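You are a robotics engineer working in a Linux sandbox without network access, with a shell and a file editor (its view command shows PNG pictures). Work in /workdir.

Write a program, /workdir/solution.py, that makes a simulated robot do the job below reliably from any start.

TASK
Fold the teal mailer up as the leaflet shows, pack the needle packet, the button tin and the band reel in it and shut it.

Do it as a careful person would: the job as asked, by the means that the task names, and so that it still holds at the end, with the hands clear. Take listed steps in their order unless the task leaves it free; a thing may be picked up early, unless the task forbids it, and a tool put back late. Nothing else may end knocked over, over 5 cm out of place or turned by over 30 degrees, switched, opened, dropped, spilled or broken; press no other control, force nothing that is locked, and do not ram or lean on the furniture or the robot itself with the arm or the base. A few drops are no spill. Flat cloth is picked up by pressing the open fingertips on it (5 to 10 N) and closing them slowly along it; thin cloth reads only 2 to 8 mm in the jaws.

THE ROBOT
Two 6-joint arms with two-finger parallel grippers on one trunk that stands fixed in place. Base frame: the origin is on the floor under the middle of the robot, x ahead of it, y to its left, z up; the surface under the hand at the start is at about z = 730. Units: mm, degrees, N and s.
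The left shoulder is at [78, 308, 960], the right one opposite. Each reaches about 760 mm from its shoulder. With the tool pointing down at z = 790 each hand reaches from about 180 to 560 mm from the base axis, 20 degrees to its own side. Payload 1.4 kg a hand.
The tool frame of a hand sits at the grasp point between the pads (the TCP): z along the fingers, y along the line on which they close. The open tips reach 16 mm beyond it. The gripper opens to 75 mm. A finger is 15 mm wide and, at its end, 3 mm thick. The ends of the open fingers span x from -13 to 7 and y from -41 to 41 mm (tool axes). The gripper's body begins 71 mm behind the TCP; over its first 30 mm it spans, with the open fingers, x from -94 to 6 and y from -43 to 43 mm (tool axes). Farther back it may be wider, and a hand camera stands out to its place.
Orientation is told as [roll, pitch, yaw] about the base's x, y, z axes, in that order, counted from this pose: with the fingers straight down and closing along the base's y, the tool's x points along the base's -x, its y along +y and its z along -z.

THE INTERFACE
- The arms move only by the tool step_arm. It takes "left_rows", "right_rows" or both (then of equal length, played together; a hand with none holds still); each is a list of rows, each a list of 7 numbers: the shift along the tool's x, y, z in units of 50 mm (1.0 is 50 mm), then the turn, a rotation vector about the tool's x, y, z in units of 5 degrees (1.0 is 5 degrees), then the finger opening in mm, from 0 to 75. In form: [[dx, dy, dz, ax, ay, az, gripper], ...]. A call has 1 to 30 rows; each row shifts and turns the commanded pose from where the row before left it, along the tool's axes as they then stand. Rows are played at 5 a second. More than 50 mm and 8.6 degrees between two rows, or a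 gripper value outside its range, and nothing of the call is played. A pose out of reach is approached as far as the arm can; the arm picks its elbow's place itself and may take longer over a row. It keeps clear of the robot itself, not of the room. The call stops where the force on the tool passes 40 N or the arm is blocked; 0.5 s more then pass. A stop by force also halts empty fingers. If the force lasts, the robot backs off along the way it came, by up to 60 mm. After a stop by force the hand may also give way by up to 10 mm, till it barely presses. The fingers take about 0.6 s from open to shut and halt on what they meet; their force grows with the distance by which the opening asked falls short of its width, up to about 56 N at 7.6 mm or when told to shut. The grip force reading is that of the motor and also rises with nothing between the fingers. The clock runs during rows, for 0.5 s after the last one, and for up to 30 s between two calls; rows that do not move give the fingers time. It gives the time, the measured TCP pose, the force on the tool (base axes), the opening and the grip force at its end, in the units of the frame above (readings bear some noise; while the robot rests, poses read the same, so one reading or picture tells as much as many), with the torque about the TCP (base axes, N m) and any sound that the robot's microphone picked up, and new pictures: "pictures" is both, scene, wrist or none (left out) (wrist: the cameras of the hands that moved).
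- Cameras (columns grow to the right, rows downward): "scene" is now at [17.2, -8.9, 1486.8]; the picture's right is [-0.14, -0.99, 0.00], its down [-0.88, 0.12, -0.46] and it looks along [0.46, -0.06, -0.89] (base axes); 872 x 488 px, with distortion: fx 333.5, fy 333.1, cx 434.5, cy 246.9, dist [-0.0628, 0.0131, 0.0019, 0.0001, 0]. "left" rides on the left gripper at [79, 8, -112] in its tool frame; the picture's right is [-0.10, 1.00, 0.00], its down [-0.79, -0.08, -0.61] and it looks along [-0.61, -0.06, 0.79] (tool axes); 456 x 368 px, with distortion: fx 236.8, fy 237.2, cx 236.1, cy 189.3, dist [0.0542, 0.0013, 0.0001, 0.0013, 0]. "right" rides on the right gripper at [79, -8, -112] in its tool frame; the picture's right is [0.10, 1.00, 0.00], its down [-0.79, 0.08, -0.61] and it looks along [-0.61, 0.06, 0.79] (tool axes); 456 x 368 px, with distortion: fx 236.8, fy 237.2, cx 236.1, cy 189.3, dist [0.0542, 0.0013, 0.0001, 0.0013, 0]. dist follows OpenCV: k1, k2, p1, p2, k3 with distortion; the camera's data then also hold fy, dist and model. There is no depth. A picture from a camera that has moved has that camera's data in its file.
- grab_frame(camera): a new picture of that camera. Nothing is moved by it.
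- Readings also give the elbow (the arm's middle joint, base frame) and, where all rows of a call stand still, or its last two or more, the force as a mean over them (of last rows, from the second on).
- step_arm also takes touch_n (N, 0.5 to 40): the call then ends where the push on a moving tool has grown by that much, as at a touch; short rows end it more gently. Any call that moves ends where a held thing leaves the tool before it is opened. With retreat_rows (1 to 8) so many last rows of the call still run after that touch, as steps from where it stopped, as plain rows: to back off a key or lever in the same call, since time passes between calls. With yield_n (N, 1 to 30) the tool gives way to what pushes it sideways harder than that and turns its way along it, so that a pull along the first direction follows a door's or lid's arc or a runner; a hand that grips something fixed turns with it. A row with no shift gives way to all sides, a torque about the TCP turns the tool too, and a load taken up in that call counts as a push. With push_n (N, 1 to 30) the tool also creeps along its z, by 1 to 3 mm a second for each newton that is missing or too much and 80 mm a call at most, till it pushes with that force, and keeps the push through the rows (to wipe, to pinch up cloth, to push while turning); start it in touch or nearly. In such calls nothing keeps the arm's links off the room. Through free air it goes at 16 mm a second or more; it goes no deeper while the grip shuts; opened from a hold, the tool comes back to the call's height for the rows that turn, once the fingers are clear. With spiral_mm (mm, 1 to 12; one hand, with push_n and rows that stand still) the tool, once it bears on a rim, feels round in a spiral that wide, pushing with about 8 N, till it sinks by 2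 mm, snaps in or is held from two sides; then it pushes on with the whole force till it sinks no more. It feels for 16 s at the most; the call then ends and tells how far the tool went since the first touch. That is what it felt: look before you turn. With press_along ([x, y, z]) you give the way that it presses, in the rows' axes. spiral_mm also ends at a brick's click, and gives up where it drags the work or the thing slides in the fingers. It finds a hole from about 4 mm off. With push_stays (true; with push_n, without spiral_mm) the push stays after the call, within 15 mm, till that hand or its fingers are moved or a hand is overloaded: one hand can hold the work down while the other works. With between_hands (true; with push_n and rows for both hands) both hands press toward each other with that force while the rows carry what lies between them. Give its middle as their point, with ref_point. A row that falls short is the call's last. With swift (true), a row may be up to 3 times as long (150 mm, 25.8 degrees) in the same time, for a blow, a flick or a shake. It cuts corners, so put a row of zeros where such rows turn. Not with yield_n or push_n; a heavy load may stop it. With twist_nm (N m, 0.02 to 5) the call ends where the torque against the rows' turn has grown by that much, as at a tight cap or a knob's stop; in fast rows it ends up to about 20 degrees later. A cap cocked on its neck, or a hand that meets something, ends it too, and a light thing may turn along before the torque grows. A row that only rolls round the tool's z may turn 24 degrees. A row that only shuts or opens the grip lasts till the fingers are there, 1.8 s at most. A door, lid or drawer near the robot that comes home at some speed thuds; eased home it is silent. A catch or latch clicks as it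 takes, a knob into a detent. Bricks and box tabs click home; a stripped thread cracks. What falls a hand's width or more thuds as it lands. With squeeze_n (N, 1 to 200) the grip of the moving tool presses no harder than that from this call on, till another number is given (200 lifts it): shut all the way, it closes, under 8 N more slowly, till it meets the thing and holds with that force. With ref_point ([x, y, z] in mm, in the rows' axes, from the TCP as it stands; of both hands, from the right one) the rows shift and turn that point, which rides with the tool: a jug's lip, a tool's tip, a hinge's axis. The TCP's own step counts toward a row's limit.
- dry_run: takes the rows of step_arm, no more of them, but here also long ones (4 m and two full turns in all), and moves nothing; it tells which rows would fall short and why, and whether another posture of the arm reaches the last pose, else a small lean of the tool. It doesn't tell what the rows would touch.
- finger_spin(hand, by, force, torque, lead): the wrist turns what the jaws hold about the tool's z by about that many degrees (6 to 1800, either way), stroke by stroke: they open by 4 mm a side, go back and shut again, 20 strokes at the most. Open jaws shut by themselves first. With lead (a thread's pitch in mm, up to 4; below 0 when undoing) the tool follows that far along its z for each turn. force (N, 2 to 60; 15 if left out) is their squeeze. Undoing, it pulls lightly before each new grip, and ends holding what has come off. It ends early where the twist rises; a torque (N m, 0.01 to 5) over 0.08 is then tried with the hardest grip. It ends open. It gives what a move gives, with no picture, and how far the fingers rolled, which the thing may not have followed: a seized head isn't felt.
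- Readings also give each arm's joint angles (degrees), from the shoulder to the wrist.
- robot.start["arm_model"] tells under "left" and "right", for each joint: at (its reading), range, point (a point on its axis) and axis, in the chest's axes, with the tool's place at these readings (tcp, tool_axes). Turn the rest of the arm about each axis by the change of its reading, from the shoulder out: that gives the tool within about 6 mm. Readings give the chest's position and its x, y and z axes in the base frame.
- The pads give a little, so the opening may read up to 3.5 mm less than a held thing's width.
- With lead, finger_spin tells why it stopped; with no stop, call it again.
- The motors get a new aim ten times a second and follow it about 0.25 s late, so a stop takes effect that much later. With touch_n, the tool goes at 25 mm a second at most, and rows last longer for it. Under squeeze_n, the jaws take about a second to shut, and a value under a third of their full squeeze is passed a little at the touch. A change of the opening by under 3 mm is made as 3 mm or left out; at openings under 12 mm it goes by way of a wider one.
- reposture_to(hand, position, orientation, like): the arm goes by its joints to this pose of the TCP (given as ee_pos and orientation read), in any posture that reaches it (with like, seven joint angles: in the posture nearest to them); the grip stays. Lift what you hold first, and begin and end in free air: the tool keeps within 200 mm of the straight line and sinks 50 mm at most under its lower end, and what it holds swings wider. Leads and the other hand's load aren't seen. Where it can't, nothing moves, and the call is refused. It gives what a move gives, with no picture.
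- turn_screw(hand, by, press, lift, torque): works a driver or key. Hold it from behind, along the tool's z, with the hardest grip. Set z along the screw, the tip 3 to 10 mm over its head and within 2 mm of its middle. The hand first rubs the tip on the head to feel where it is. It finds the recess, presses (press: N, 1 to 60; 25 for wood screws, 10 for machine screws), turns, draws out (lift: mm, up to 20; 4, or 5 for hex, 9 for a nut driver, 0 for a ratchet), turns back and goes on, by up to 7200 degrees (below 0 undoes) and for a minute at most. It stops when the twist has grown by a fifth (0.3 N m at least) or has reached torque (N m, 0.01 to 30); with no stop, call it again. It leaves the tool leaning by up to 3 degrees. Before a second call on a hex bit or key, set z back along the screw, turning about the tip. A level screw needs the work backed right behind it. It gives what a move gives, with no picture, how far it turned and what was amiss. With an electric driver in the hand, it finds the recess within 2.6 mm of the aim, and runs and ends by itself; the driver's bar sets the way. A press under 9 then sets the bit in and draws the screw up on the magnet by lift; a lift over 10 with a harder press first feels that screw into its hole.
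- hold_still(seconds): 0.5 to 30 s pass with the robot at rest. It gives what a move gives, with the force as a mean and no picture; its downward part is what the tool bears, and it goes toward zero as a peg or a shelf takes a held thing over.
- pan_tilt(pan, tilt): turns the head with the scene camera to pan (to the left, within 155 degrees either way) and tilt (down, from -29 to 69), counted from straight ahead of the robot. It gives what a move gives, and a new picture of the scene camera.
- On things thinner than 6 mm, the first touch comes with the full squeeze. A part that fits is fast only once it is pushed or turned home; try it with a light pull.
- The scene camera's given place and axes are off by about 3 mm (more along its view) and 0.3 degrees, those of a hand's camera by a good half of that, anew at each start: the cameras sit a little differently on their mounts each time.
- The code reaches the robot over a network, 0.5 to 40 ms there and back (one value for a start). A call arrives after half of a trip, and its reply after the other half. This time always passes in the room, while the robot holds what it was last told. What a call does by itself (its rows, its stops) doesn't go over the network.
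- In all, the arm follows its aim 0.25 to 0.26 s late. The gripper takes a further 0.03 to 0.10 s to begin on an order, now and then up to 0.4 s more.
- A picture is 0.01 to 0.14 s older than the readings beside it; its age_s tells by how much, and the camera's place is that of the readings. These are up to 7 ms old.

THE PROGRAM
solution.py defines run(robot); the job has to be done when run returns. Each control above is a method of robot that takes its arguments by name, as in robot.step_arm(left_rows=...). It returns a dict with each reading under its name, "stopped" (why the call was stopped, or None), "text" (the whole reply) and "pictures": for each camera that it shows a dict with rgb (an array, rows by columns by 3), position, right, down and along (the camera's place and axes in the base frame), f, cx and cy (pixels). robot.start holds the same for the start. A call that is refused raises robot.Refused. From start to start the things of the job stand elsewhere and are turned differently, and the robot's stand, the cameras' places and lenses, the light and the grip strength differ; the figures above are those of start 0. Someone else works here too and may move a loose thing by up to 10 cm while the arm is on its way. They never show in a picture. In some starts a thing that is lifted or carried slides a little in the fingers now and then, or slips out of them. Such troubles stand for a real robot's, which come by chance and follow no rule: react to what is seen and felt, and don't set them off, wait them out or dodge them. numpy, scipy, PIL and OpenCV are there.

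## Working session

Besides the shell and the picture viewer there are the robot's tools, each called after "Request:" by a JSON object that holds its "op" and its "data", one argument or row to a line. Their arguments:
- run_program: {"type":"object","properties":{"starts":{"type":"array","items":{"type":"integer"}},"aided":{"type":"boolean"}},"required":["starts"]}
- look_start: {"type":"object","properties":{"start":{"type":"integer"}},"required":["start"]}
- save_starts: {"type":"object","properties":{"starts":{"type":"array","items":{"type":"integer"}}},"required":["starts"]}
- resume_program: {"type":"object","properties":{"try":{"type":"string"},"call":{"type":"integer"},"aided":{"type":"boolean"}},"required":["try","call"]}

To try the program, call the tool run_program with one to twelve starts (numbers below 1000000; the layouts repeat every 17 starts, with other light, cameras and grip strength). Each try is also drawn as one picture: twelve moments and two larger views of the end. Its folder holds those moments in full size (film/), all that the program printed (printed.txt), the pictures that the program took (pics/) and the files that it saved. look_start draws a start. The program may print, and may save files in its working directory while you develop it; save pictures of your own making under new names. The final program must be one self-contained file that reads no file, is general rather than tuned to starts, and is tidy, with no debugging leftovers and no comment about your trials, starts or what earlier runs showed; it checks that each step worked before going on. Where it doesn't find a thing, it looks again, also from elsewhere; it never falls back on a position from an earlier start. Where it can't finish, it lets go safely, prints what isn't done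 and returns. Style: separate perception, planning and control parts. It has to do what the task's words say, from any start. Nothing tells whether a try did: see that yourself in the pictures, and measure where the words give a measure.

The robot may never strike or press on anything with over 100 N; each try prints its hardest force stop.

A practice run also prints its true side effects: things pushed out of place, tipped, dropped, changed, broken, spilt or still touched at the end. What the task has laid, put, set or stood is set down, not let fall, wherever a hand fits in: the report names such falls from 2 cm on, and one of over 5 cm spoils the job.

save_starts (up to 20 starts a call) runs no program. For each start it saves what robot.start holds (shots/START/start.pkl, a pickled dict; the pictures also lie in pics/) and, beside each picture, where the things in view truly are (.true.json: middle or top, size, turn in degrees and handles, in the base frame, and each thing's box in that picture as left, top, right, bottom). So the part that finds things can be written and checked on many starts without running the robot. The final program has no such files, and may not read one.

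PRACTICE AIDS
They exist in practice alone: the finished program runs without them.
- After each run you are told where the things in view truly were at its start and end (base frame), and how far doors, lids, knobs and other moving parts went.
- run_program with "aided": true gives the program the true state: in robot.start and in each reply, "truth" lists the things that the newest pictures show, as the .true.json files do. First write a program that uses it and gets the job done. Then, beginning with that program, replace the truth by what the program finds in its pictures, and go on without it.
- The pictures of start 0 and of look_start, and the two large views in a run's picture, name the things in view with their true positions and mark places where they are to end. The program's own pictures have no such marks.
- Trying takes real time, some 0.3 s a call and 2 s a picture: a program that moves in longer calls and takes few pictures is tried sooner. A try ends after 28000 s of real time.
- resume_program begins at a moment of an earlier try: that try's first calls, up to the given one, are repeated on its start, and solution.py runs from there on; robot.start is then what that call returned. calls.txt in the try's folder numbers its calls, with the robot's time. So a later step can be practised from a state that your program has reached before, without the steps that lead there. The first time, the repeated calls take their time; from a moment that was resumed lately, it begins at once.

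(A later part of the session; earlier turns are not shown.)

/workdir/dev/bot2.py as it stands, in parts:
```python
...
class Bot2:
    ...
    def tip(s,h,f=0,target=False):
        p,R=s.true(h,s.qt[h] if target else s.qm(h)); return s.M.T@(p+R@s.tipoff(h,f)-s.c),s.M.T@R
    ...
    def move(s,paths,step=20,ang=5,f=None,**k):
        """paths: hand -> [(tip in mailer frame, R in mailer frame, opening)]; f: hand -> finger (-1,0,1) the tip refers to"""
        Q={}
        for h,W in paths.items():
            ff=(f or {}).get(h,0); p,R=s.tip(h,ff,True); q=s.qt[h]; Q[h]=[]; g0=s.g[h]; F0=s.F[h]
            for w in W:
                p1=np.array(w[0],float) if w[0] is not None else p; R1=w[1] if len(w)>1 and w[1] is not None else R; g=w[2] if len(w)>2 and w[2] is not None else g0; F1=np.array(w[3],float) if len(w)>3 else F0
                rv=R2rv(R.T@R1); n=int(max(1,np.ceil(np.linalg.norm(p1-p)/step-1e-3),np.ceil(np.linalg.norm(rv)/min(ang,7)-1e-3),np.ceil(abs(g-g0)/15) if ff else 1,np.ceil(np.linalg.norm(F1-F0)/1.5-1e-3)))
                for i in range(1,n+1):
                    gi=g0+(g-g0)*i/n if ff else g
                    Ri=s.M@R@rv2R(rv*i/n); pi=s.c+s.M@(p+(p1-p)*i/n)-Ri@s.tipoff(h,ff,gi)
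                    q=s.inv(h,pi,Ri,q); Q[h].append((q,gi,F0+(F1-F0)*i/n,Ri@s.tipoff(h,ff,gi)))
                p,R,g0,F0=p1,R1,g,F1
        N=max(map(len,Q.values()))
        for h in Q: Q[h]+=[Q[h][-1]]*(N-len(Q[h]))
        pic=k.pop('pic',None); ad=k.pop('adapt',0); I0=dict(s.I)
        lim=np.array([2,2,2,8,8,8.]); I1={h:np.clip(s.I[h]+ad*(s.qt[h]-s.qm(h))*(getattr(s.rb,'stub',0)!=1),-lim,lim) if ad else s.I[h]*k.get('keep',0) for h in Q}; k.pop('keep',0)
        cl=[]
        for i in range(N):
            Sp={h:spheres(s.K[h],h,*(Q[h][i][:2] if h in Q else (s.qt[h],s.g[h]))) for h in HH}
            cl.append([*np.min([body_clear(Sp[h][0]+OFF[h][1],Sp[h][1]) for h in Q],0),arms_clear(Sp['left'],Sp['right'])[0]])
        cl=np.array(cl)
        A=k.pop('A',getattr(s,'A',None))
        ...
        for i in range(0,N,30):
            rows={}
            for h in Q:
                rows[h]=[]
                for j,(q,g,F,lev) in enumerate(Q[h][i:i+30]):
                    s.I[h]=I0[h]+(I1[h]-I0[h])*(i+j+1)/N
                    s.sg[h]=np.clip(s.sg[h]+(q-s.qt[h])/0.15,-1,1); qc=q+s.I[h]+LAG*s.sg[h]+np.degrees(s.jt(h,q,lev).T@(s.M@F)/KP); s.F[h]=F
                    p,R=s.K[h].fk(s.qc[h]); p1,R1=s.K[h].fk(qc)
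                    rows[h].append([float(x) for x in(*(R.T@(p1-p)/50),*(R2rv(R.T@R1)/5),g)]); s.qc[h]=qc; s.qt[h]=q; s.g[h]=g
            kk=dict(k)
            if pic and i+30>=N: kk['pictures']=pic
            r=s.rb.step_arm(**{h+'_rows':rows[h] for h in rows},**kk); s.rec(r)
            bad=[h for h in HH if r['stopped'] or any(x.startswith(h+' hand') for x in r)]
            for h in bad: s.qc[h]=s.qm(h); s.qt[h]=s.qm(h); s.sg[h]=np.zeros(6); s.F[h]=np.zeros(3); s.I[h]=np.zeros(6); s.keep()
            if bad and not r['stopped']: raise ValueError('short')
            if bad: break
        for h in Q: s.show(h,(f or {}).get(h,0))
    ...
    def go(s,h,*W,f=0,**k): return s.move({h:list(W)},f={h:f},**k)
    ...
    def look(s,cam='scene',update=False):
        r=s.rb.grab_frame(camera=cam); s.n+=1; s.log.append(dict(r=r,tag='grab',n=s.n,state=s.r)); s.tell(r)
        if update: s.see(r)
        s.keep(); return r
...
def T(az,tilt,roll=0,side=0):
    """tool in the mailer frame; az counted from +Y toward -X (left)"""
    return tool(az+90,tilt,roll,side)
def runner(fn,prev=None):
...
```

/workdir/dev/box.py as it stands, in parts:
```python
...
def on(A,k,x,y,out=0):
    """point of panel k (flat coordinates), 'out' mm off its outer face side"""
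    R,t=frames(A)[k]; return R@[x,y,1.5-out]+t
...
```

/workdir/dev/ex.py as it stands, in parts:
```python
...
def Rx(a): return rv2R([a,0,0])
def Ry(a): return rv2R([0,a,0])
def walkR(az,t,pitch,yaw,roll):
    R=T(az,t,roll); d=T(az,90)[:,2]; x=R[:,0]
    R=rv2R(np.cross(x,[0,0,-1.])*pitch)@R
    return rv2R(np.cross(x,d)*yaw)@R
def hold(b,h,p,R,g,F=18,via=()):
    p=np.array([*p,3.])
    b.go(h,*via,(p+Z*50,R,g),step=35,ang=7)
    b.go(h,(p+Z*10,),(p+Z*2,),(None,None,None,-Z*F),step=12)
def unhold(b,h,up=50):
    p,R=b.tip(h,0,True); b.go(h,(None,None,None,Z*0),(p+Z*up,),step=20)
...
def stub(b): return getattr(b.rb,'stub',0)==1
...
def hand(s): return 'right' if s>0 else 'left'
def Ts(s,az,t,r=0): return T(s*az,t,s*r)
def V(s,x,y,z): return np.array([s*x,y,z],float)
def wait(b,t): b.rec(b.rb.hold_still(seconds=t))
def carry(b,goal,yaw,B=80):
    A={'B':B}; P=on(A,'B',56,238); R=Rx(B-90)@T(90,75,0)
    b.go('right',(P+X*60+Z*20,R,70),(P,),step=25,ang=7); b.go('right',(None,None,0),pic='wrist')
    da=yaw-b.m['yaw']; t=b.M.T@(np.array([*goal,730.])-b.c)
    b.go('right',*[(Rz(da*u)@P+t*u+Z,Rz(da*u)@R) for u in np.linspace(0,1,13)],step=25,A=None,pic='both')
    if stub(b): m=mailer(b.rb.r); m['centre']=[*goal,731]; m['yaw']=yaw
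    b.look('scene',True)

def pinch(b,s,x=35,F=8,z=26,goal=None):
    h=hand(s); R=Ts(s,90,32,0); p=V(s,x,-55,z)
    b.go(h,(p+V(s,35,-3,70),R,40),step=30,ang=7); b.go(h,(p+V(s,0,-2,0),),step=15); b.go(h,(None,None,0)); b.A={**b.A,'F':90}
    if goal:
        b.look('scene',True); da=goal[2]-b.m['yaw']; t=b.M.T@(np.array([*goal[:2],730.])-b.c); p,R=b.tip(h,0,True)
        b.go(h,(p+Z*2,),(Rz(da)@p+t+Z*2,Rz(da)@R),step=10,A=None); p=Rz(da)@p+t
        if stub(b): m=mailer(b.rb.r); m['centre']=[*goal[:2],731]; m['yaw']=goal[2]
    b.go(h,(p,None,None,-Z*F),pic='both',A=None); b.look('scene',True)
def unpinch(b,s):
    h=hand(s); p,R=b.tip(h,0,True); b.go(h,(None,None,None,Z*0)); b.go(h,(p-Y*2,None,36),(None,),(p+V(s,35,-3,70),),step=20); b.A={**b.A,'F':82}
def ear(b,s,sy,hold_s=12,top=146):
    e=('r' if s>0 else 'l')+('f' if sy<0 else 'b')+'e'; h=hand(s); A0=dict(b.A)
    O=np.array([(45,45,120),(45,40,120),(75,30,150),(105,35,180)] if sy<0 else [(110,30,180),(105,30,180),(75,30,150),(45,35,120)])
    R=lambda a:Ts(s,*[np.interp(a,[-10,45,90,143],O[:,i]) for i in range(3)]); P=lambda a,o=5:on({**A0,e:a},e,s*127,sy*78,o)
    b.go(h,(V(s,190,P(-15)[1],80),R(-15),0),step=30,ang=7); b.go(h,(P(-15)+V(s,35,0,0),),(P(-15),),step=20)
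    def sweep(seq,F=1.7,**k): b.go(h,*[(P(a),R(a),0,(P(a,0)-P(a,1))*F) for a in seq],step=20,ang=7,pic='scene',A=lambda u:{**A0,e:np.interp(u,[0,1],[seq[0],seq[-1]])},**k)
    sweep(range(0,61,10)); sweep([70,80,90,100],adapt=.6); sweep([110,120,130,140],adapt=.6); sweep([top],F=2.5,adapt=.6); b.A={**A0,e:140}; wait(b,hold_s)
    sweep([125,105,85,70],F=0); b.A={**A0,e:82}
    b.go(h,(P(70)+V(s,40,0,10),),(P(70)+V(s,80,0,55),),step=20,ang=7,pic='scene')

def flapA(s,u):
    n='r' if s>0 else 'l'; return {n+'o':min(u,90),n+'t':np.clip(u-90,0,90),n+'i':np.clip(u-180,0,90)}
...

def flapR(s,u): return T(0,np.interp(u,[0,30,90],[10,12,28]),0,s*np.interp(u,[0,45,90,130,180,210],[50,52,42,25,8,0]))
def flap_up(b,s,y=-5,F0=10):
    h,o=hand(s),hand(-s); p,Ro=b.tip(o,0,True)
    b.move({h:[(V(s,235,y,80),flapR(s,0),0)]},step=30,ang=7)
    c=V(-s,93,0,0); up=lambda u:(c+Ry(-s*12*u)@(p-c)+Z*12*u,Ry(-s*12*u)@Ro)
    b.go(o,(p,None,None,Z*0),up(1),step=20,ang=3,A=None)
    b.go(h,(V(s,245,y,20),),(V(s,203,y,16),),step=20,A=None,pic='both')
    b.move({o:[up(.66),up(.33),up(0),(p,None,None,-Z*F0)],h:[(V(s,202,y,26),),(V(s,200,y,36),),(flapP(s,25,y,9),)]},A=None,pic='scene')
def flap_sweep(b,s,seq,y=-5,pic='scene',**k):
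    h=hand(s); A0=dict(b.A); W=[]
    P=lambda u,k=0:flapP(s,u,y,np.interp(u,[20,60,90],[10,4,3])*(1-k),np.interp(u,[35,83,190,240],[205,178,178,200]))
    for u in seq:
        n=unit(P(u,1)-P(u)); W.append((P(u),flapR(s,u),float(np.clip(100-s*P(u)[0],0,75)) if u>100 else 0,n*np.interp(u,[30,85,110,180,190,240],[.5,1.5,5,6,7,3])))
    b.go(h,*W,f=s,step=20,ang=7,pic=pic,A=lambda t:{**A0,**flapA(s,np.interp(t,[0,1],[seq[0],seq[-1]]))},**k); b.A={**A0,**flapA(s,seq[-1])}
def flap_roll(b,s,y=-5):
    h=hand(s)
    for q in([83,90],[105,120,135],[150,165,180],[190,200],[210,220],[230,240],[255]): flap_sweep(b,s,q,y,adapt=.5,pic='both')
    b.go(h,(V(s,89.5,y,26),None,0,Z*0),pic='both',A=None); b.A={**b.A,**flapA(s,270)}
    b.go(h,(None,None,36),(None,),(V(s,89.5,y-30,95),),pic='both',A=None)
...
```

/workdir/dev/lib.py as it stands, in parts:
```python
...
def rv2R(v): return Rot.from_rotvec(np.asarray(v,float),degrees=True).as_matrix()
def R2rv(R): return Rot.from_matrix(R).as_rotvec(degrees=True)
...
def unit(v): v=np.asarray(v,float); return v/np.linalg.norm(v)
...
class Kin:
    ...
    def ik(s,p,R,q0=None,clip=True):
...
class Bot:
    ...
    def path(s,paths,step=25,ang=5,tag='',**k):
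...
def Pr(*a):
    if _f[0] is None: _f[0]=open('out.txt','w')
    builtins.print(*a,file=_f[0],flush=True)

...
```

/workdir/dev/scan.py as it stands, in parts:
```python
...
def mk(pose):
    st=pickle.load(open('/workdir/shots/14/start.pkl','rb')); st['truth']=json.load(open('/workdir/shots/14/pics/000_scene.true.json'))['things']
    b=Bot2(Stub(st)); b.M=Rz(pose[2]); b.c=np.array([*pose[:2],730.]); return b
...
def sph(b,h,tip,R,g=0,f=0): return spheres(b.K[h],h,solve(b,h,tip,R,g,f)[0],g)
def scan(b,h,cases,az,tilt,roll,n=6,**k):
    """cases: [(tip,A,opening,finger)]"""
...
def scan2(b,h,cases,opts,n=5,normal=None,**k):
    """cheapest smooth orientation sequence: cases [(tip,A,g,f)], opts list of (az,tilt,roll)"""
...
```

Request:
{"op": "resume_program", "data": {
  "try": "036_start14",
  "call": 84,
  "aided": true
}}

```text
start 14: the program ran to its end; ended at 203 s after 7 calls; force stops 0; side effects: parcel right inner is still touched; picture: runs/044_start14/film.png
truly, at the start (base frame, mm): teal mailer middle [373.0, -12.0, 731.0], turned -94.0 degrees; needle packet middle [395.0, -305.0, 738.0], turned -67.0 degrees; teal mailer inside top [377.0, -13.0, 733.0], turned -94.0 degrees; button tin middle [302.0, 300.0, 738.0], turned -44.0 degrees; band reel middle [483.0, -226.0, 738.0], turned -127.0 degrees; teal mailer left front ear middle [298.0, 108.0, 731.0], turned to -0.0 degrees (shut 90.0, open 0.0); teal mailer left outer wall middle [382.0, 112.0, 731.0], turned to -0.0 degrees (shut 90.0, open 0.0); teal mailer front wall middle [288.0, -6.0, 731.0], turned to 0.0 degrees (shut 90.0, open 0.0); teal mailer left wall top middle [385.0, 147.0, 731.0], turned to 0.0 degrees (shut 90.0, open 0.0); teal mailer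 left inner wall middle [388.0, 181.0, 731.0], turned to 0.0 degrees (shut 90.0, open 0.0); teal mailer left back ear middle [465.0, 95.0, 731.0], turned to 0.0 degrees (shut 90.0, open 0.0); teal mailer back wall middle [458.0, -19.0, 731.0], turned to -0.0 degrees (shut 90.0, open 0.0); teal mailer right front ear middle [280.0, -119.0, 731.0], turned to -0.0 degrees (shut 90.0, open 0.0); teal mailer right outer wall middle [363.0, -137.0, 731.0], turned to -0.0 degrees (shut 90.0, open 0.0); teal mailer left lid wing middle [550.0, 79.0, 731.0], turned to 0.0 degrees (shut 90.0, open 0.0); teal mailer lid middle [542.0, -26.0, 731.0], turned to -0.0 degrees (shut 90.0, open 0.0)
truly, at the end (base frame, mm): teal mailer middle [440.0, 0.0, 732.0], turned -93.0 degrees; needle packet middle [403.0, -317.0, 738.0], turned -67.0 degrees; teal mailer inside top [444.0, 0.0, 733.0], turned -93.0 degrees; teal mailer right inner wall middle [431.0, -194.0, 731.0], turned to 0.9 degrees (shut 90.0, open 0.0); teal mailer right wall top middle [432.0, -160.0, 731.0], turned to -0.8 degrees (shut 90.0, open 0.0); teal mailer front wall middle [389.0, 2.0, 763.0], turned to 96.6 degrees (shut 90.0, open 0.0); teal mailer right outer wall middle [434.0, -125.0, 731.0], turned to -0.0 degrees (shut 90.0, open 0.0); teal mailer right front ear middle [368.0, -104.0, 763.0], turned to -42.4 degrees (shut 90.0, open 0.0); teal mailer right back ear middle [496.0, -116.0, 761.0], turned to -0.9 degrees (shut 90.0, open 0.0); teal mailer back wall middle [501.0, -3.0, 762.0], turned to 77.0 degrees (shut 90.0, open 0.0); teal mailer left front ear middle [378.0, 110.0, 763.0], turned to -42.4 degrees (shut 90.0, open 0.0); teal mailer right lid wing middle [514.0, -109.0, 844.0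], turned to 0.0 degrees (shut 90.0, open 0.0); teal mailer lid middle [519.0, -4.0, 844.0], turned to 0.9 degrees (shut 90.0, open 0.0); teal mailer left outer wall middle [445.0, 125.0, 732.0], turned to 0.0 degrees (shut 90.0, open 0.0); teal mailer left back ear middle [506.0, 111.0, 761.0], turned to -0.9 degrees (shut 90.0, open 0.0); teal mailer left lid wing middle [523.0, 101.0, 844.0], turned to 0.0 degrees (shut 90.0, open 0.0)
truly, parts that move: teal mailer left front ear turns from 90 (shut) to 0 (open) degrees: -0 at the start, -42.4 to 1.3 on the way, -42.4 at the end; teal mailer left outer wall turns from 90 (shut) to 0 (open) degrees: -0 at the start, -0 to 0.7 on the way, 0 at the end; teal mailer front wall turns from 90 (shut) to 0 (open) degrees: 0 at the start, 0 to 162.1 on the way, 96.6 at the end; teal mailer left wall top turns from 90 (shut) to 0 (open) degrees: 0 at the start, -0.8 to 0 on the way, -0.8 at the end; teal mailer left inner wall turns from 90 (shut) to 0 (open) degrees: 0 at the start, 0 to 0.8 on the way, 0.8 at the end; teal mailer left back ear turns from 90 (shut) to 0 (open) degrees: 0 at the start, -1 to 0 on the way, -0.9 at the end; teal mailer back wall turns from 90 (shut) to 0 (open) degrees: -0 at the start, -0 to 77.8 on the way, 77 at the end; teal mailer right front ear turns from 90 (shut) to 0 (open) degrees: -0 at the start, -76.2 to 0.4 on the way, -42.4 at the end
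```

```bash
cd /workdir; cat runs/044*/out.txt | cut -c1-200
```

```text
#85 l tip [ 32.4 -19.7  32.7] err [-0.6 -3.8 -1.3] F [ 0.9  5.5 -9.8] o 40.5
      [-0.1  2.   1. ] -1.0 tilt 0 B=77 F=138 rfe=-4
#86 l tip [ 31.7 -18.   29.5] err [-1.3 -3.2 -3.1] F [  0.6   6.8 -14.6] o 40.3
      [-0.1  2.   1. ] -1.0 tilt 0 B=77 F=142 rfe=-10
#87 l tip [ 30.5 -16.5  25.7] err [-2.5 -2.8 -5.5] F [  0.4   8.7 -21.3] o 40.0
      [-0.1  2.   1. ] -1.0 tilt 0 B=77 F=146 rfe=-20
#88 l tip [ 28.9 -15.9  22. ] err [-4.1 -3.7 -7.1] F [  0.1  10.2 -26.6] o 39.9
      [-0.1  2.   1. ] -1.0 tilt 0 B=77 F=150 rfe=-28
      [-0.1  3.   1. ] -1.0 tilt 0 B=77 F=162 rfe=-76
#91 l tip [ 32.3 -77.8  45.9] err [-0.7  0.1  0.4] F [-0.8 -1.9  3.6] o 59.6
      [-0.1  3.   2. ] -1.0 tilt 0 B=77 F=97 rfe=-42
```

```bash
cd /workdir/dev; python3 - <<'E'
from scan import *
b=mk((335,-5,-121))
oth=sph(b,'left',[-178,0,3],T(-80,45),72)
f=-int(np.sign(walkR(90,15,0,0,90)[2,1])); print(f)
cs=[(80,170,55),(100,170,50),(112,130,40),(122,90,25),(130,52,10),(148,52,10)]
for g in(60,0):
  cases=[(on({'B':a},'B',x,54+r,3),{'B':a},g,f) for a,r,x in cs]
  nor=[on({'B':a},'B',0,100,1)-on({'B':a},'B',0,100,0) for a,r,x in cs]
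  opts=list(itertools.product((60,90,120,150),(10,25,40,55),(0,30,55,90)))
  scan2(b,'right',cases,opts,n=3,normal=nor,oth=oth)
E
```

```text
-1
4 [((120, 55, 90), 20, 'Tk'), ((120, 55, 90), 27, 'Tk'), ((120, 55, 90), 30, 'Lid'), ((120, 55, 90), 32, 'Lid'), ((120, 55, 90), 33, 'B'), ((120, 55, 90), 32, 'B')]
6 [((120, 55, 90), 20, 'Tk'), ((120, 55, 90), 27, 'Tk'), ((120, 55, 90), 30, 'Lid'), ((120, 40, 90), 36, 'Lid'), ((120, 40, 90), 38, 'B'), ((120, 40, 90), 40, 'B')]
8 [((120, 55, 90), 20, 'Tk'), ((120, 55, 90), 27, 'Tk'), ((120, 55, 90), 30, 'Lid'), ((120, 40, 90), 36, 'Lid'), ((120, 25, 90), 32, 'Lid'), ((120, 25, 90), 46, 'B')]
62 [((150, 40, 90), 10, 'Tk'), ((150, 40, 90), 29, 'Tk'), ((150, 40, 90), 38, 'Lid'), ((150, 40, 90), 44, 'Lid'), ((150, 40, 90), 48, 'Lid'), ((150, 40, 90), 49, 'B')]
63 [((150, 40, 90), 10, 'Tk'), ((150, 40, 90), 29, 'Tk'), ((150, 40, 90), 38, 'Lid'), ((150, 40, 90), 44, 'Lid'), ((150, 40, 90), 48, 'Lid'), ((150, 55, 90), 42, 'B')]
63 [((150, 40, 90), 10, 'Tk'), ((150, 40, 90), 29, 'Tk'), ((150, 25, 90), 28, 'Lid'), ((150, 25, 90), 36, 'Lid'), ((150, 25, 90), 42, 'Lid'), ((150, 25, 90), 51, 'Lid')]
```

```bash
cd /workdir/dev; cat >> ex.py <<'E'

def press(b,h,k,x,f,by=12.):
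    sy=1 if k=='B' else -1; P=lambda a:on({k:a},k,x,sy*104,3); n=unit([0,-.35*sy,-1])
    def ang(): p=b.tip(h,f)[0]; return np.degrees(np.arctan2(p[2]-1.5,sy*p[1]-54))
    b.go(h,(P(141),None,None,n*5),f=f,keep=1,A=None,pic='scene'); a0=ang()
    for F in(10,14,17,20,23,26,26,26):
        b.go(h,(P(147),None,None,n*F),f=f,keep=1,A=None); Pr('  ang',ang(),a0)
        if ang()>a0+by or stub(b): break
    b.look(); b.go(h,(P(145),None,None,n*5),f=f,keep=1,A=None); wait(b,8)
def back_over(b,h='right'):
    f=-1
    P=lambda a,r:on({'B':a},'B',np.interp(r,[50,170],[15,55]),54+r,3)
    R=lambda a:T(120,np.interp(a,[100,130],[55,40]),np.interp(a,[100,120],[40,90]))
    def sweep(seq,F=0,**k): b.go(h,*[(P(a,r),R(a),50,(on({'B':a},'B',0,99,0)-on({'B':a},'B',0,99,1))*F*50/r) for a,r in seq],f=f,step=25,ang=7,pic='scene',A=lambda u:{'B':np.interp(u,[0,1],[seq[0][0],seq[-1][0]])},**k)
    sweep([(112,150),(118,115),(122,85)],3.5); sweep([(126,60),(130,50)],3.5,adapt=.6); sweep([(137,50)],3.5,adapt=.6)
    press(b,h,'B',15,f)
    sweep([(135,50),(128,70),(120,110),(110,150),(100,170),(85,170)]); b.A={'B':85}
    b.go(h,([150,86,190],T(110,58,40),60),f=f,pic='scene')
def front_wall(b,s=-1):
    h='left'; RF=lambda t:Ts(s,0,t,-90)@Ry(-20); R0_=RF(45); f=-int(np.sign(R0_[2,1]))
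    p,R=b.tip('right',0,True)
    b.go(h,(V(s,120,-120,90),Ts(s,30,25,-40),75),(V(s,52,-140,40),R0_),f=f,step=30,ang=7)
    b.go('right',(p+Z*50,Rx(-7)@R),pic='scene',A=None)
    b.go(h,(V(s,52,-138,10),),(V(s,50,-104,10),),f=f,step=10,pic='wrist')
    b.move({'right':[(p+Z*25,),(p,R)],h:[(V(s,50,-100,9),),(V(s,50,-98,8),)]},f={h:f},step=10,pic='both',A=None); b.go('right',(None,None,70),A=None)
    b.go('right',(p+X*40,Rx(-3)@T(90,66,0)),(V(1,150,35,170),T(85,55,0)),(V(1,150,0,120),T(85,48,0),54),pic='scene')
    hold(b,'right',(35,0),T(84,45),54,22); b.look('scene',True)
    A0=dict(b.A)
    def sweep(seq,x,F=4,**k): b.go(h,*[(on({'F':a},'F',x,-np.interp(a,[20,50],[99,104]),np.interp(a,[0,20,60],[3,8,3])),RF(np.interp(a,[0,20,90,140],[45,46,45,35])),np.interp(a,[0,60,140],[75,70,40]),Rx(-a)@Z*F) for a in seq],f=f,step=25,ang=12,pic='scene',A=lambda u:{**A0,'F':np.interp(u,[0,1],[seq[0],seq[-1]])},**k); b.A={**A0,'F':seq[-1]}
    sweep((20,),-50)
    for a in(35,50,65,80,92): sweep((a-7,a),-50,adapt=.6)
    sweep((80,65,50),-50,F=1); sweep((35,),-50,F=0)
    unhold(b,'right',30); hold(b,'right',(175,0),T(72,37),72,22); b.look('scene',True)
    sweep((35,),35,F=0); sweep((50,65),35,F=1.5); sweep((80,92),35,F=3.5)
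    for a in(107,122,137): sweep((a-7,a),35,F=3.5,adapt=.6)
    press(b,h,'F',30,f); sweep((130,110,90),35,F=1); sweep((70,),35,F=0)
    b.A={**A0,'F':88}; b.go(h,(V(s,-20,-110,90),),(V(s,120,-100,120),Ts(s,45,30,30),0),step=30,ang=7,pic='scene')
E
cat ../runs/03[012]*/solution.py | grep -v import
cat > ../solution.py <<'E'
import sys; sys.path.insert(0,'/workdir/dev')
from ex import *
def main(b):
    b.A={'B':104}
    back_over(b)
run=runner(main,('027_start14',42))
E
cd ..; python3 dev/stub.py 027:42
```

```text
def main(b):
    b.A={'B':80}
    unhold(b,'left'); b.go('left',([-180,-20,100],T(-70,30))); b.look('scene',True)
    carry(b,(430,0),-90)
    b.go('right',([200,0,150],))
    b.go('right',([150,-80,90],T(20,12,-60),50),step=30,ang=7)
    hold(b,'left',(-35,-5),T(-84,45),54,26,via=[([-120,-20,80],T(-80,40))])
    f=walk(b,'right',(65,-117),10,-90,F=3.5,pic='wrist',g=50)
    A0=dict(b.A)
    def sweep(seq): b.go('right',*[(on({'F':a},'F',np.interp(a,[0,20,70],[65,60,30]),-np.interp(a,[0,40],[107,102]),np.interp(a,[0,20,60],[3,5,3])),T(np.interp(a,[0,90],[10,20]),np.interp(a,[0,20,90,140],[45,50,45,35]),-90),np.interp(a,[0,60,140],[50,60,40]),Z*0) for a in seq],f=f,step=25,ang=12,pic='both',A=lambda u:{**A0,'F':np.interp(u,[0,1],[seq[0],seq[-1]])}); b.A={**A0,'F':seq[-1]}
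    sweep((10,20,30,40)); sweep((50,60,70,80,90)); sweep((75,55,40))
    unhold(b,'left',30); hold(b,'left',(-175,0),T(-72,37),72,24)
    sweep((50,70,90)); sweep((100,110,120,130,140,146)); wait(b,20); sweep((130,110,90,75))
    b.A={**A0,'F':84}; b.go('right',([40,-100,100],),([120,-100,120],T(45,30,30),0),step=30,ang=7,pic='scene')
run=runner(main,('029_start14',48))
def main(b):
    b.A={'B':80}; b.see(b.r); s=-1; h='left'
    R0_=Ts(s,20,48,-90); f=-int(np.sign(R0_[2,1]))
    p,R=b.tip('right',0,True)
    b.go(h,(V(s,120,-120,90),Ts(s,30,25,-40),60),(V(s,62,-140,40),R0_),f=f,step=30,ang=7)
    b.go('right',(p+Z*28,),pic='scene',A=None)
    b.go(h,(V(s,60,-135,8),),(V(s,58,-130,2),),(V(s,50,-103,2),),f=f,step=10,pic='wrist')
    b.go('right',(p,),step=10,pic='both',A=None); b.go('right',(None,None,70),A=None); b.go('right',(p+X*90,),(V(1,170,0,130),T(85,50,0),54),pic='scene')
    hold(b,'right',(35,-3),T(84,45),54,20)
    A0=dict(b.A)
    def sweep(seq): b.go(h,*[(on({'F':a},'F',s*np.interp(a,[0,20,70],[50,50,30]),-102,np.interp(a,[0,20,60],[3,6,3])),Ts(s,20,np.interp(a,[0,20,90,140],[48,50,45,35]),-90),np.interp(a,[0,60,140],[60,60,40]),Z*0) for a in seq],f=f,step=25,ang=12,pic='both',A=lambda u:{**A0,'F':np.interp(u,[0,1],[seq[0],seq[-1]])}); b.A={**A0,'F':seq[-1]}
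    sweep((20,30,40)); sweep((50,60,70,80,90)); sweep((75,55,40))
    unhold(b,'right',30); hold(b,'right',(175,0),T(72,37),72,22)
    sweep((50,70,90)); sweep((100,110,120,130,140,150)); wait(b,15); sweep((130,110,90,70))
    b.A={**A0,'F':84}; b.go(h,(V(s,40,-100,100),),(V(s,120,-100,120),Ts(s,45,30,30),0),step=30,ang=7,pic='scene')
run=runner(main,('030_start14',54))
def main(b):
    b.A={'B':80}
    unhold(b,'left'); b.go('left',([-180,-20,100],T(-70,30))); b.look('scene',True)
    carry(b,(430,0),-90); s=-1; h='left'
    R0_=Ts(s,35,42,-68); f=-int(np.sign(R0_[2,1]))
    p,R=b.tip('right',0,True)
    b.go(h,(V(s,120,-120,90),Ts(s,30,25,-40),60),(V(s,70,-135,40),R0_),f=f,step=30,ang=7)
    H=V(1,0,54,0); b.go('right',(p+Z*30,Rx(-7)@R),pic='scene',A=None)
    b.go(h,(V(s,66,-130,5),),(V(s,50,-103,4),),f=f,step=10,pic='wrist')
    b.go('right',(p,R),step=10,pic='both',A=None); b.go('right',(None,None,70),A=None); b.go('right',(p+X*90,),(V(1,170,0,130),T(85,50,0),54),pic='scene')
    hold(b,'right',(35,-3),T(84,45),54,20)
    A0=dict(b.A)
    def sweep(seq): b.go(h,*[(on({'F':a},'F',s*np.interp(a,[0,20,70],[50,50,30]),-102,np.interp(a,[0,20,60],[3,6,3])),Ts(s,35,np.interp(a,[0,20,90,140],[42,46,45,35]),-68),np.interp(a,[0,60,140],[60,60,40]),Z*0) for a in seq],f=f,step=25,ang=12,pic='both',A=lambda u:{**A0,'F':np.interp(u,[0,1],[seq[0],seq[-1]])}); b.A={**A0,'F':seq[-1]}
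    sweep((20,30,40)); sweep((50,60,70,80,90)); sweep((75,55,40))
    unhold(b,'right',30); hold(b,'right',(175,0),T(72,37),72,22)
    sweep((50,70,90)); sweep((100,110,120,130,140,150)); wait(b,15); sweep((130,110,90,70))
    b.A={**A0,'F':84}; b.go(h,(V(s,40,-100,100),),(V(s,120,-100,120),Ts(s,45,30,30),0),step=30,ang=7,pic='scene')
run=runner(main,('029_start14',48))
  ang -175.77307913104906 161.9651377152562
   near before 51 17 {'r:Tk': (-4, 9), 'r:Lid': (2, 11), 'r:rw': (6, 10)}
last #52 r tip [152.   90.3 192.8] err [2.  4.3 2.8] F [-2.8 -0.9 -2.3] o 60.0
```

```bash
cd /workdir/dev; python3 - <<'E'
s=open('ex.py').read()
s=s.replace("R=lambda a:T(120,np.interp(a,[100,130],[55,40]),np.interp(a,[100,120],[40,90]))","R=lambda a:T(120,np.interp(a,[110,130],[55,40]),90)")
s=s.replace("(100,170),(85,170)]); b.A={'B':85}","(100,170),(80,170)]); b.A={'B':88}").replace("b.go(h,([150,86,190],T(110,58,40),60),f=f,pic='scene')","b.go(h,([120,95,185],),([150,80,190],T(110,58,40),60),f=f,pic='scene')")
open('ex.py','w').write(s)
E
python3 - <<'E'
from scan import *
b=mk((410,0,-90))
for s in(1,):
    h=hand(s); e='rbe'
    oth=sph(b,hand(-s),V(-s,35,-55,26),Ts(-s,90,32),3)
    cs=[(-15,30),(20,30),(55,28),(90,25),(120,22),(140,20)]
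    A=lambda a:{'B':92 if a<100 else 88,'F':90,'rfe':90,'lfe':90,'lbe':90,e:a}
    cases=[(on(A(a),e,127,54+v,5),A(a),0,0) for a,v in cs]
    nor=[on(A(a),e,127,80,1)-on(A(a),e,127,80,0) for a,v in cs]
    opts=list(itertools.product((15,45,75,90,105,120),(25,35,45,55),(60,90,120,150,180)))
    scan2(b,h,cases,opts,n=4,normal=nor,oth=oth)
E
```

```text
74 [((105, 45, 120), 24, 'rbe'), ((90, 45, 120), 28, 'rbe'), ((75, 45, 120), 33, 'rbe'), ((75, 45, 120), 27, 'rw'), ((75, 55, 120), 15, 'ri'), ((75, 55, 120), 12, 'ri')]
125 [((105, 45, 120), 24, 'rbe'), ((90, 45, 120), 28, 'rbe'), ((75, 45, 120), 33, 'rbe'), ((75, 45, 120), 27, 'rw'), ((75, 55, 120), 15, 'ri'), ((45, 35, 120), 7, 'rfe')]
126 [((105, 45, 120), 24, 'rbe'), ((90, 45, 120), 28, 'rbe'), ((75, 45, 120), 33, 'rbe'), ((75, 45, 120), 27, 'rw'), ((75, 55, 120), 15, 'ri'), ((75, 45, 150), 7, 'rw')]
144 [((105, 45, 120), 24, 'rbe'), ((90, 45, 120), 28, 'rbe'), ((75, 45, 120), 33, 'rbe'), ((75, 45, 120), 27, 'rw'), ((75, 55, 120), 15, 'ri'), ((45, 25, 120), 5, 'arm')]
```

```bash
cd /workdir/dev; python3 - <<'E'
s=open('ex.py').read()
a=s.index('def ear(b'); z=s.index('def flapA')
s=s[:a]+'''def ear(b,s,sy,hold_s=8,top=143):
    e=('r' if s>0 else 'l')+('f' if sy<0 else 'b')+'e'; h=hand(s); A0={**b.A,'B':90}
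    O=np.array([(45,45,120),(45,40,120),(75,30,150),(105,35,180)] if sy<0 else [(105,45,120),(85,45,120),(75,48,120),(72,52,120)])
    R=lambda a:Ts(s,*[np.interp(a,[-10,45,90,143],O[:,i]) for i in range(3)]); P=lambda a,o=5:on({**A0,e:a},e,s*127,sy*(54+np.interp(a,[60,143],[32,23])),o)
    b.go(h,(V(s,190,P(-15)[1],80),R(-15),0),step=30,ang=7); b.go(h,(P(-15)+V(s,35,0,0),),(P(-15),),step=20)
    def sweep(seq,F=1.5,**k): b.go(h,*[(P(a),R(a),0,(P(a,0)-P(a,1))*F) for a in seq],step=20,ang=7,pic='scene',A=lambda u:{**A0,e:np.interp(u,[0,1],[seq[0],seq[-1]])},**k)
    sweep(range(0,61,10)); sweep([70,80,90,100],adapt=.6); sweep([110,120,130,top],adapt=.6); b.A={**A0,e:140}; wait(b,hold_s)
    b.go(h,*[(P(a)*[1,1,0]+Z*P(top)[2],R(a),0,Z*0) for a in(125,105,85,70)],step=20,ang=7,A=None,pic='scene'); b.A={**A0,e:85}
    b.go(h,(P(70)+V(s,40,0,0),),(P(70)+V(s,80,-10,35),),step=20,ang=7,pic='scene')

'''+s[z:]
open('ex.py','w').write(s)
E
cat > ../solution.py <<'E'
import sys; sys.path.insert(0,'/workdir/dev')
from ex import *
def main(b):
    b.A={'B':104}
    back_over(b)
    unhold(b,'left'); b.go('left',([-180,-20,100],T(-70,30))); b.look('scene',True)
    carry(b,(437,0),-90,86)
    front_wall(b)
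    unhold(b,'right',70); b.look('scene',True)
    pinch(b,1,goal=(410,0,-90)); ear(b,-1,-1); ear(b,-1,1); unpinch(b,1); b.A['F']=88
    b.go('right',(V(1,190,-70,90),Ts(1,60,35,60),0),step=30,ang=7); b.go('left',(V(-1,170,-50,110),Ts(-1,80,32,40),40),step=30,ang=7)
    pinch(b,-1); ear(b,1,-1); ear(b,1,1)
    b.go('right',([210,20,100],T(50,40,30,20),0),step=30,ang=7)
    flap_up(b,1)
    flap_sweep(b,1,[45,55,65,75]); flap_roll(b,1)
run=runner(main,('027_start14',42))
E
cd ..; python3 dev/stub.py 027:42
```

```text
  ang -175.77307913104696 161.9651377152534
   near before 51 14 {'r:Lid': (-5, 8), 'r:Tk': (-6, 8), 'r:rw': (-4, 8)}
   near before 66 4 {'r:Tk': (6, 3), 'r:Lid': (5, 3)}
   near before 67 20 {'r:Lid': (3, 4), 'r:Tk': (3, 3)}
   near before 69 3 {'l:F': (2, 0), 'r:Lid': (3, 0), 'r:Tk': (3, 0)}
   near before 70 2 {'l:F': (6, 0), 'r:Lid': (3, 0), 'r:Tk': (3, 0)}
   near before 71 2 {'r:Lid': (3, 0), 'r:Tk': (3, 0)}
   near before 72 2 {'r:Lid': (3, 0), 'r:Tk': (3, 0)}
   near before 73 2 {'r:Lid': (3, 0), 'r:Tk': (3, 0)}
   near before 74 2 {'r:F': (-1, 1), 'r:Lid': (3, 0), 'r:Tk': (3, 0), 'r:rfe': (4, 1)}
   near before 75 5 {'r:Lid': (3, 0), 'r:Tk': (3, 0), 'l:F': (6, 2)}
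   near before 76 1 {'l:F': (8, 0), 'r:Lid': (3, 0), 'r:Tk': (3, 0)}
   near before 77 17 {'l:F': (8, 16), 'r:Lid': (3, 0), 'r:Tk': (3, 0)}
   near before 78 5 {'l:F': (8, 4), 'r:Lid': (-4, 0), 'r:Tk': (5, 0), 'r:rw': (-5, 1)}
   near before 79 20 {'l:F': (8, 19)}
  ang 123.43445194472491 119.55980954479108
   near before 92 5 {'l:F': (7, 2)}
   near before 99 1 {'r:F': (-2, 0)}
^^^^^^^^^^^^^^^^^^^^^^^^^^^^^^^^^^^^^^
  File "/workdir/dev/bot2.py", line 103, in go
    def go(s,h,*W,f=0,**k): return s.move({h:list(W)},f={h:f},**k)
  File "/workdir/dev/bot2.py", line 90, in move
    r=s.rb.step_arm(**{h+'_rows':rows[h] for h in rows},**kk); s.rec(r)
  File "/workdir/dev/stub.py", line 17, in step_arm
    if np.linalg.norm(w[:3])>1 or np.linalg.norm(w[3:6])*5>8.6 or not 0<=w[6]<=75: raise s.Refused(f'call {s.n} {h} {w}')
Stub.Refused: call 56 left [-0.2 -0.2 -0.3  1.6 -0.7  0.4  0. ]

last #108 l tip [-39.1  -9.1 102.7] err [24.3 18.7 78.2] F [ 44.5  50.6 -29.8] o 0.0
```

```bash
cd /workdir/dev; python3 - <<'E'
from scan import *
b=mk((440,0,-90))
for x,y,g in((35,0,54),(35,-4,48),(45,-4,48)):
    print(x,y,g); scan(b,'right',[((x,y,3),{'B':90,'F':F},g,0) for F in(40,94)]+[((x+10,y,60),{'B':90,'F':40},g,0)],(72,78,84,90),(30,37,45,52),(-10,0,10),n=5,skip=('base',))
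for x,y,g in((175,0,72),):
    print(x,y,g); scan(b,'right',[((x,y,3),{'B':90,'F':F},g,0) for F in(90,120,150)]+[((x,y,60),{'B':90,'F':40},g,0)],(60,72,78,84,90),(30,37,45,52),(-10,0,10),n=5,skip=('ri',))
E
```

```text
35 0 54
(90, 45, -10) -2 Tk@0; (90, 45, 0) -3 Tk@0; (90, 52, -10) -4 F@1; (90, 52, 0) -5 rw@0; (84, 45, -10) -7 F@1
35 -4 48
(90, 45, -10) -1 F@1; (90, 52, 0) -2 rw@0; (90, 45, 0) -3 Tk@0; (90, 52, -10) -4 F@1; (90, 45, 10) -6 Lid@0
45 -4 48
(90, 45, -10) -1 rfe@1; (90, 52, 0) -1 rfe@1; (90, 45, 0) -2 F@1; (90, 52, -10) -4 F@1; (84, 45, 10) -6 F@1
175 0 72
(78, 37, 10) 34 rfe@1; (72, 37, 0) 32 rfe@0; (72, 45, -10) 32 table@0; (78, 45, -10) 32 table@0; (84, 37, 10) 32 rw@0
```

```bash
cd /workdir/dev; python3 - <<'E'
s=open('ex.py').read()
s=s.replace("""    A={'B':B}; P=on(A,'B',56,238); R=Rx(B-90)@T(90,75,0)
    b.go('right',(P+X*60+Z*20,R,70),(P,),step=25,ang=7); b.go('right',(None,None,0),pic='wrist')
""","""    A={'B':B}; P=on(A,'B',56,238); R=Rx(B-90)@T(90,75,0)
    b.go('right',(P+X*60+Z*20,R,70),(P,),step=25,ang=7); b.go('right',(None,None,0),pic='wrist')
    b.A=A={'B':79}; P=on(A,'B',56,238); R=Rx(-11)@T(90,75,0); b.go('right',(P,R),A=None)
""")
s=s.replace("step=20,ang=7,pic='scene',A=lambda u:{**A0,e:","step=20,ang=6,pic='scene',A=lambda u:{**A0,e:")
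open('ex.py','w').write(s)
E
cd ..; python3 dev/stub.py 027:42
```

```text
  ang -175.77307913104696 161.9651377152534
   near before 51 14 {'r:Lid': (-5, 8), 'r:Tk': (-6, 8), 'r:rw': (-4, 8)}
   near before 70 3 {'l:F': (2, 0)}
   near before 71 2 {'l:F': (6, 0)}
   near before 75 2 {'r:F': (-1, 1), 'r:rfe': (4, 1)}
   near before 76 5 {'l:F': (6, 2)}
   near before 77 1 {'l:F': (8, 0)}
   near before 78 17 {'l:F': (8, 16)}
   near before 79 5 {'l:F': (8, 4)}
   near before 80 20 {'l:F': (8, 19)}
  ang 123.43445194472491 119.55980954479108
   near before 93 5 {'l:F': (7, 2)}
   near before 100 1 {'r:F': (-2, 0)}
^^^^^^^^^^^^^^^^^^^^^^^^^^^^^^^^^^^^^^
  File "/workdir/dev/bot2.py", line 103, in go
    def go(s,h,*W,f=0,**k): return s.move({h:list(W)},f={h:f},**k)
  File "/workdir/dev/bot2.py", line 90, in move
    r=s.rb.step_arm(**{h+'_rows':rows[h] for h in rows},**kk); s.rec(r)
  File "/workdir/dev/stub.py", line 17, in step_arm
    if np.linalg.norm(w[:3])>1 or np.linalg.norm(w[3:6])*5>8.6 or not 0<=w[6]<=75: raise s.Refused(f'call {s.n} {h} {w}')
Stub.Refused: call 57 left [-0.2 -0.2 -0.3  1.6 -0.7  0.4  0. ]

last #109 l tip [-39.1  -9.1 102.7] err [24.3 18.7 78.2] F [ 44.5  50.6 -29.8] o 0.0
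```

```bash
cd /workdir/dev; python3 - <<'E'
s=open('bot2.py').read()
s=s.replace("""        N=max(map(len,Q.values()))
""","""        N=max(map(len,Q.values()))
""")
s=s.replace("""                    rows[h].append([float(x) for x in(*(R.T@(p1-p)/50),*(R2rv(R.T@R1)/5),g)]); s.qc[h]=qc;""","""                    rv=R2rv(R.T@R1)
                    if np.linalg.norm(rv)>8.4: R1=R@rv2R(rv*8.4/np.linalg.norm(rv)); qc=s.K[h].ik(p1,R1,qc,False)[0]
                    rows[h].append([float(x) for x in(*(R.T@(p1-p)/50),*(R2rv(R.T@R1)/5),g)]); s.qc[h]=qc;""")
open('bot2.py','w').write(s)
E
cd ..; python3 dev/stub.py 027:42 | tail -n +14
```

```text
   joint before 113 left 4 4.0
   joint before 114 left 4 7.0
   near before 117 4 {'l:lw': (6, 3)}
   near before 127 1 {'l:F': (-2, 0)}
   joint before 138 right 4 6.0
   near before 154 4 {'r:Tk': (5, 3), 'r:Lid': (6, 3)}
   near before 155 3 {'r:Lid': (5, 2), 'r:Tk': (5, 2)}
   near before 156 2 {'r:Lid': (4, 0), 'r:Tk': (6, 0), 'r:rw': (6, 1)}
   near before 157 2 {'r:Lid': (4, 0), 'r:rw': (5, 0)}
   near before 158 1 {'r:Lid': (4, 0), 'r:rw': (5, 0), 'r:rt': (6, 0), 'r:ri': (6, 0)}
last #160 r tip [ 94.6 -30.   98.4] err [5.1 5.  3.4] F [-0.6 -0.7  0.6] o 36.0
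```

```bash
cd /workdir; sed -i 's/\[0,30,90\],\[10,12,28\]/[0,30,90,150],[10,12,28,35]/' dev/ex.py; python3 dev/stub.py 027:42 | tail -n +19
```

```text
   near before 158 1 {'r:rt': (6, 0), 'r:ri': (5, 0)}
last #160 r tip [ 94.2 -29.5  98.8] err [4.7 5.5 3.8] F [-0.5 -1.6  2.1] o 36.0
```

Request:
{"op": "resume_program", "data": {
  "try": "027_start14",
  "call": 42,
  "aided": true
}}

```text
start 14: the program ran to its end; ended at 228 s after 73 calls; force stops 0; side effects: none; picture: runs/045_start14/film.png
truly, at the start (base frame, mm): teal mailer middle [373.0, -12.0, 731.0], turned -94.0 degrees; needle packet middle [395.0, -305.0, 738.0], turned -67.0 degrees; teal mailer inside top [377.0, -13.0, 733.0], turned -94.0 degrees; button tin middle [302.0, 300.0, 738.0], turned -44.0 degrees; band reel middle [483.0, -226.0, 738.0], turned -127.0 degrees; teal mailer left front ear middle [298.0, 108.0, 731.0], turned to -0.0 degrees (shut 90.0, open 0.0); teal mailer left outer wall middle [382.0, 112.0, 731.0], turned to -0.0 degrees (shut 90.0, open 0.0); teal mailer front wall middle [288.0, -6.0, 731.0], turned to 0.0 degrees (shut 90.0, open 0.0); teal mailer left wall top middle [385.0, 147.0, 731.0], turned to 0.0 degrees (shut 90.0, open 0.0); teal mailer left inner wall middle [388.0, 181.0, 731.0], turned to 0.0 degrees (shut 90.0, open 0.0); teal mailer left back ear middle [465.0, 95.0, 731.0], turned to 0.0 degrees (shut 90.0, open 0.0); teal mailer back wall middle [458.0, -19.0, 731.0], turned to -0.0 degrees (shut 90.0, open 0.0); teal mailer right front ear middle [280.0, -119.0, 731.0], turned to -0.0 degrees (shut 90.0, open 0.0); teal mailer right outer wall middle [363.0, -137.0, 731.0], turned to -0.0 degrees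 (shut 90.0, open 0.0); teal mailer left lid wing middle [550.0, 79.0, 731.0], turned to 0.0 degrees (shut 90.0, open 0.0); teal mailer lid middle [542.0, -26.0, 731.0], turned to -0.0 degrees (shut 90.0, open 0.0)
truly, at the end (base frame, mm): teal mailer middle [482.0, 0.0, 732.0], turned -89.0 degrees; needle packet middle [403.0, -317.0, 738.0], turned -67.0 degrees; teal mailer inside top [486.0, 0.0, 733.0], turned -89.0 degrees; button tin middle [302.0, 300.0, 738.0], turned -44.0 degrees; band reel middle [544.0, -326.0, 738.0], turned -123.0 degrees; teal mailer right front ear middle [399.0, -115.0, 732.0], turned to 0.2 degrees (shut 90.0, open 0.0); teal mailer left inner wall middle [478.0, 194.0, 733.0], turned to 0.5 degrees (shut 90.0, open 0.0); teal mailer front wall middle [396.0, -1.0, 732.0], turned to 0.0 degrees (shut 90.0, open 0.0); teal mailer left wall top middle [479.0, 160.0, 732.0], turned to 0.2 degrees (shut 90.0, open 0.0); teal mailer left outer wall middle [479.0, 125.0, 732.0], turned to 0.6 degrees (shut 90.0, open 0.0); teal mailer left front ear middle [396.0, 113.0, 732.0], turned to 1.3 degrees (shut 90.0, open 0.0); teal mailer left lid wing middle [531.0, 106.0, 847.0], turned to 0.0 degrees (shut 90.0, open 0.0); teal mailer left back ear middle [543.0, 113.0, 762.0], turned to -24.6 degrees (shut 90.0, open 0.0); teal mailer right outer wall middle [484.0, -125.0, 732.0], turned to 0.0 degrees (shut 90.0, open 0.0); teal mailer right wall top middle [484.0, -159.0, 732.0], turned to -0.7 degrees (shut 90.0, open 0.0); teal mailer right inner wall middle [485.0, -194.0, 732.0], turned to 0.7 degrees (shut 90.0, open 0.0)
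truly, parts that move: teal mailer left front ear turns from 90 (shut) to 0 (open) degrees: -0 at the start, -0 to 1.7 on the way, 1.3 at the end; teal mailer left outer wall turns from 90 (shut) to 0 (open) degrees: -0 at the start, -1 to 2.2 on the way, 0.6 at the end; teal mailer front wall turns from 90 (shut) to 0 (open) degrees: 0 at the start, 0 to 0.2 on the way, 0 at the end; teal mailer left wall top turns from 90 (shut) to 0 (open) degrees: 0 at the start, -0.9 to 1.4 on the way, 0.2 at the end; teal mailer left inner wall turns from 90 (shut) to 0 (open) degrees: 0 at the start, 0 to 1.7 on the way, 0.5 at the end; teal mailer left back ear turns from 90 (shut) to 0 (open) degrees: 0 at the start, -46.8 to 0.1 on the way, -24.6 at the end; teal mailer back wall turns from 90 (shut) to 0 (open) degrees: -0 at the start, -0 to 152.8 on the way, 90.9 at the end; teal mailer right front ear turns from 90 (shut) to 0 (open) degrees: -0 at the start, -0 to 0.3 on the way, 0.2 at the end
```

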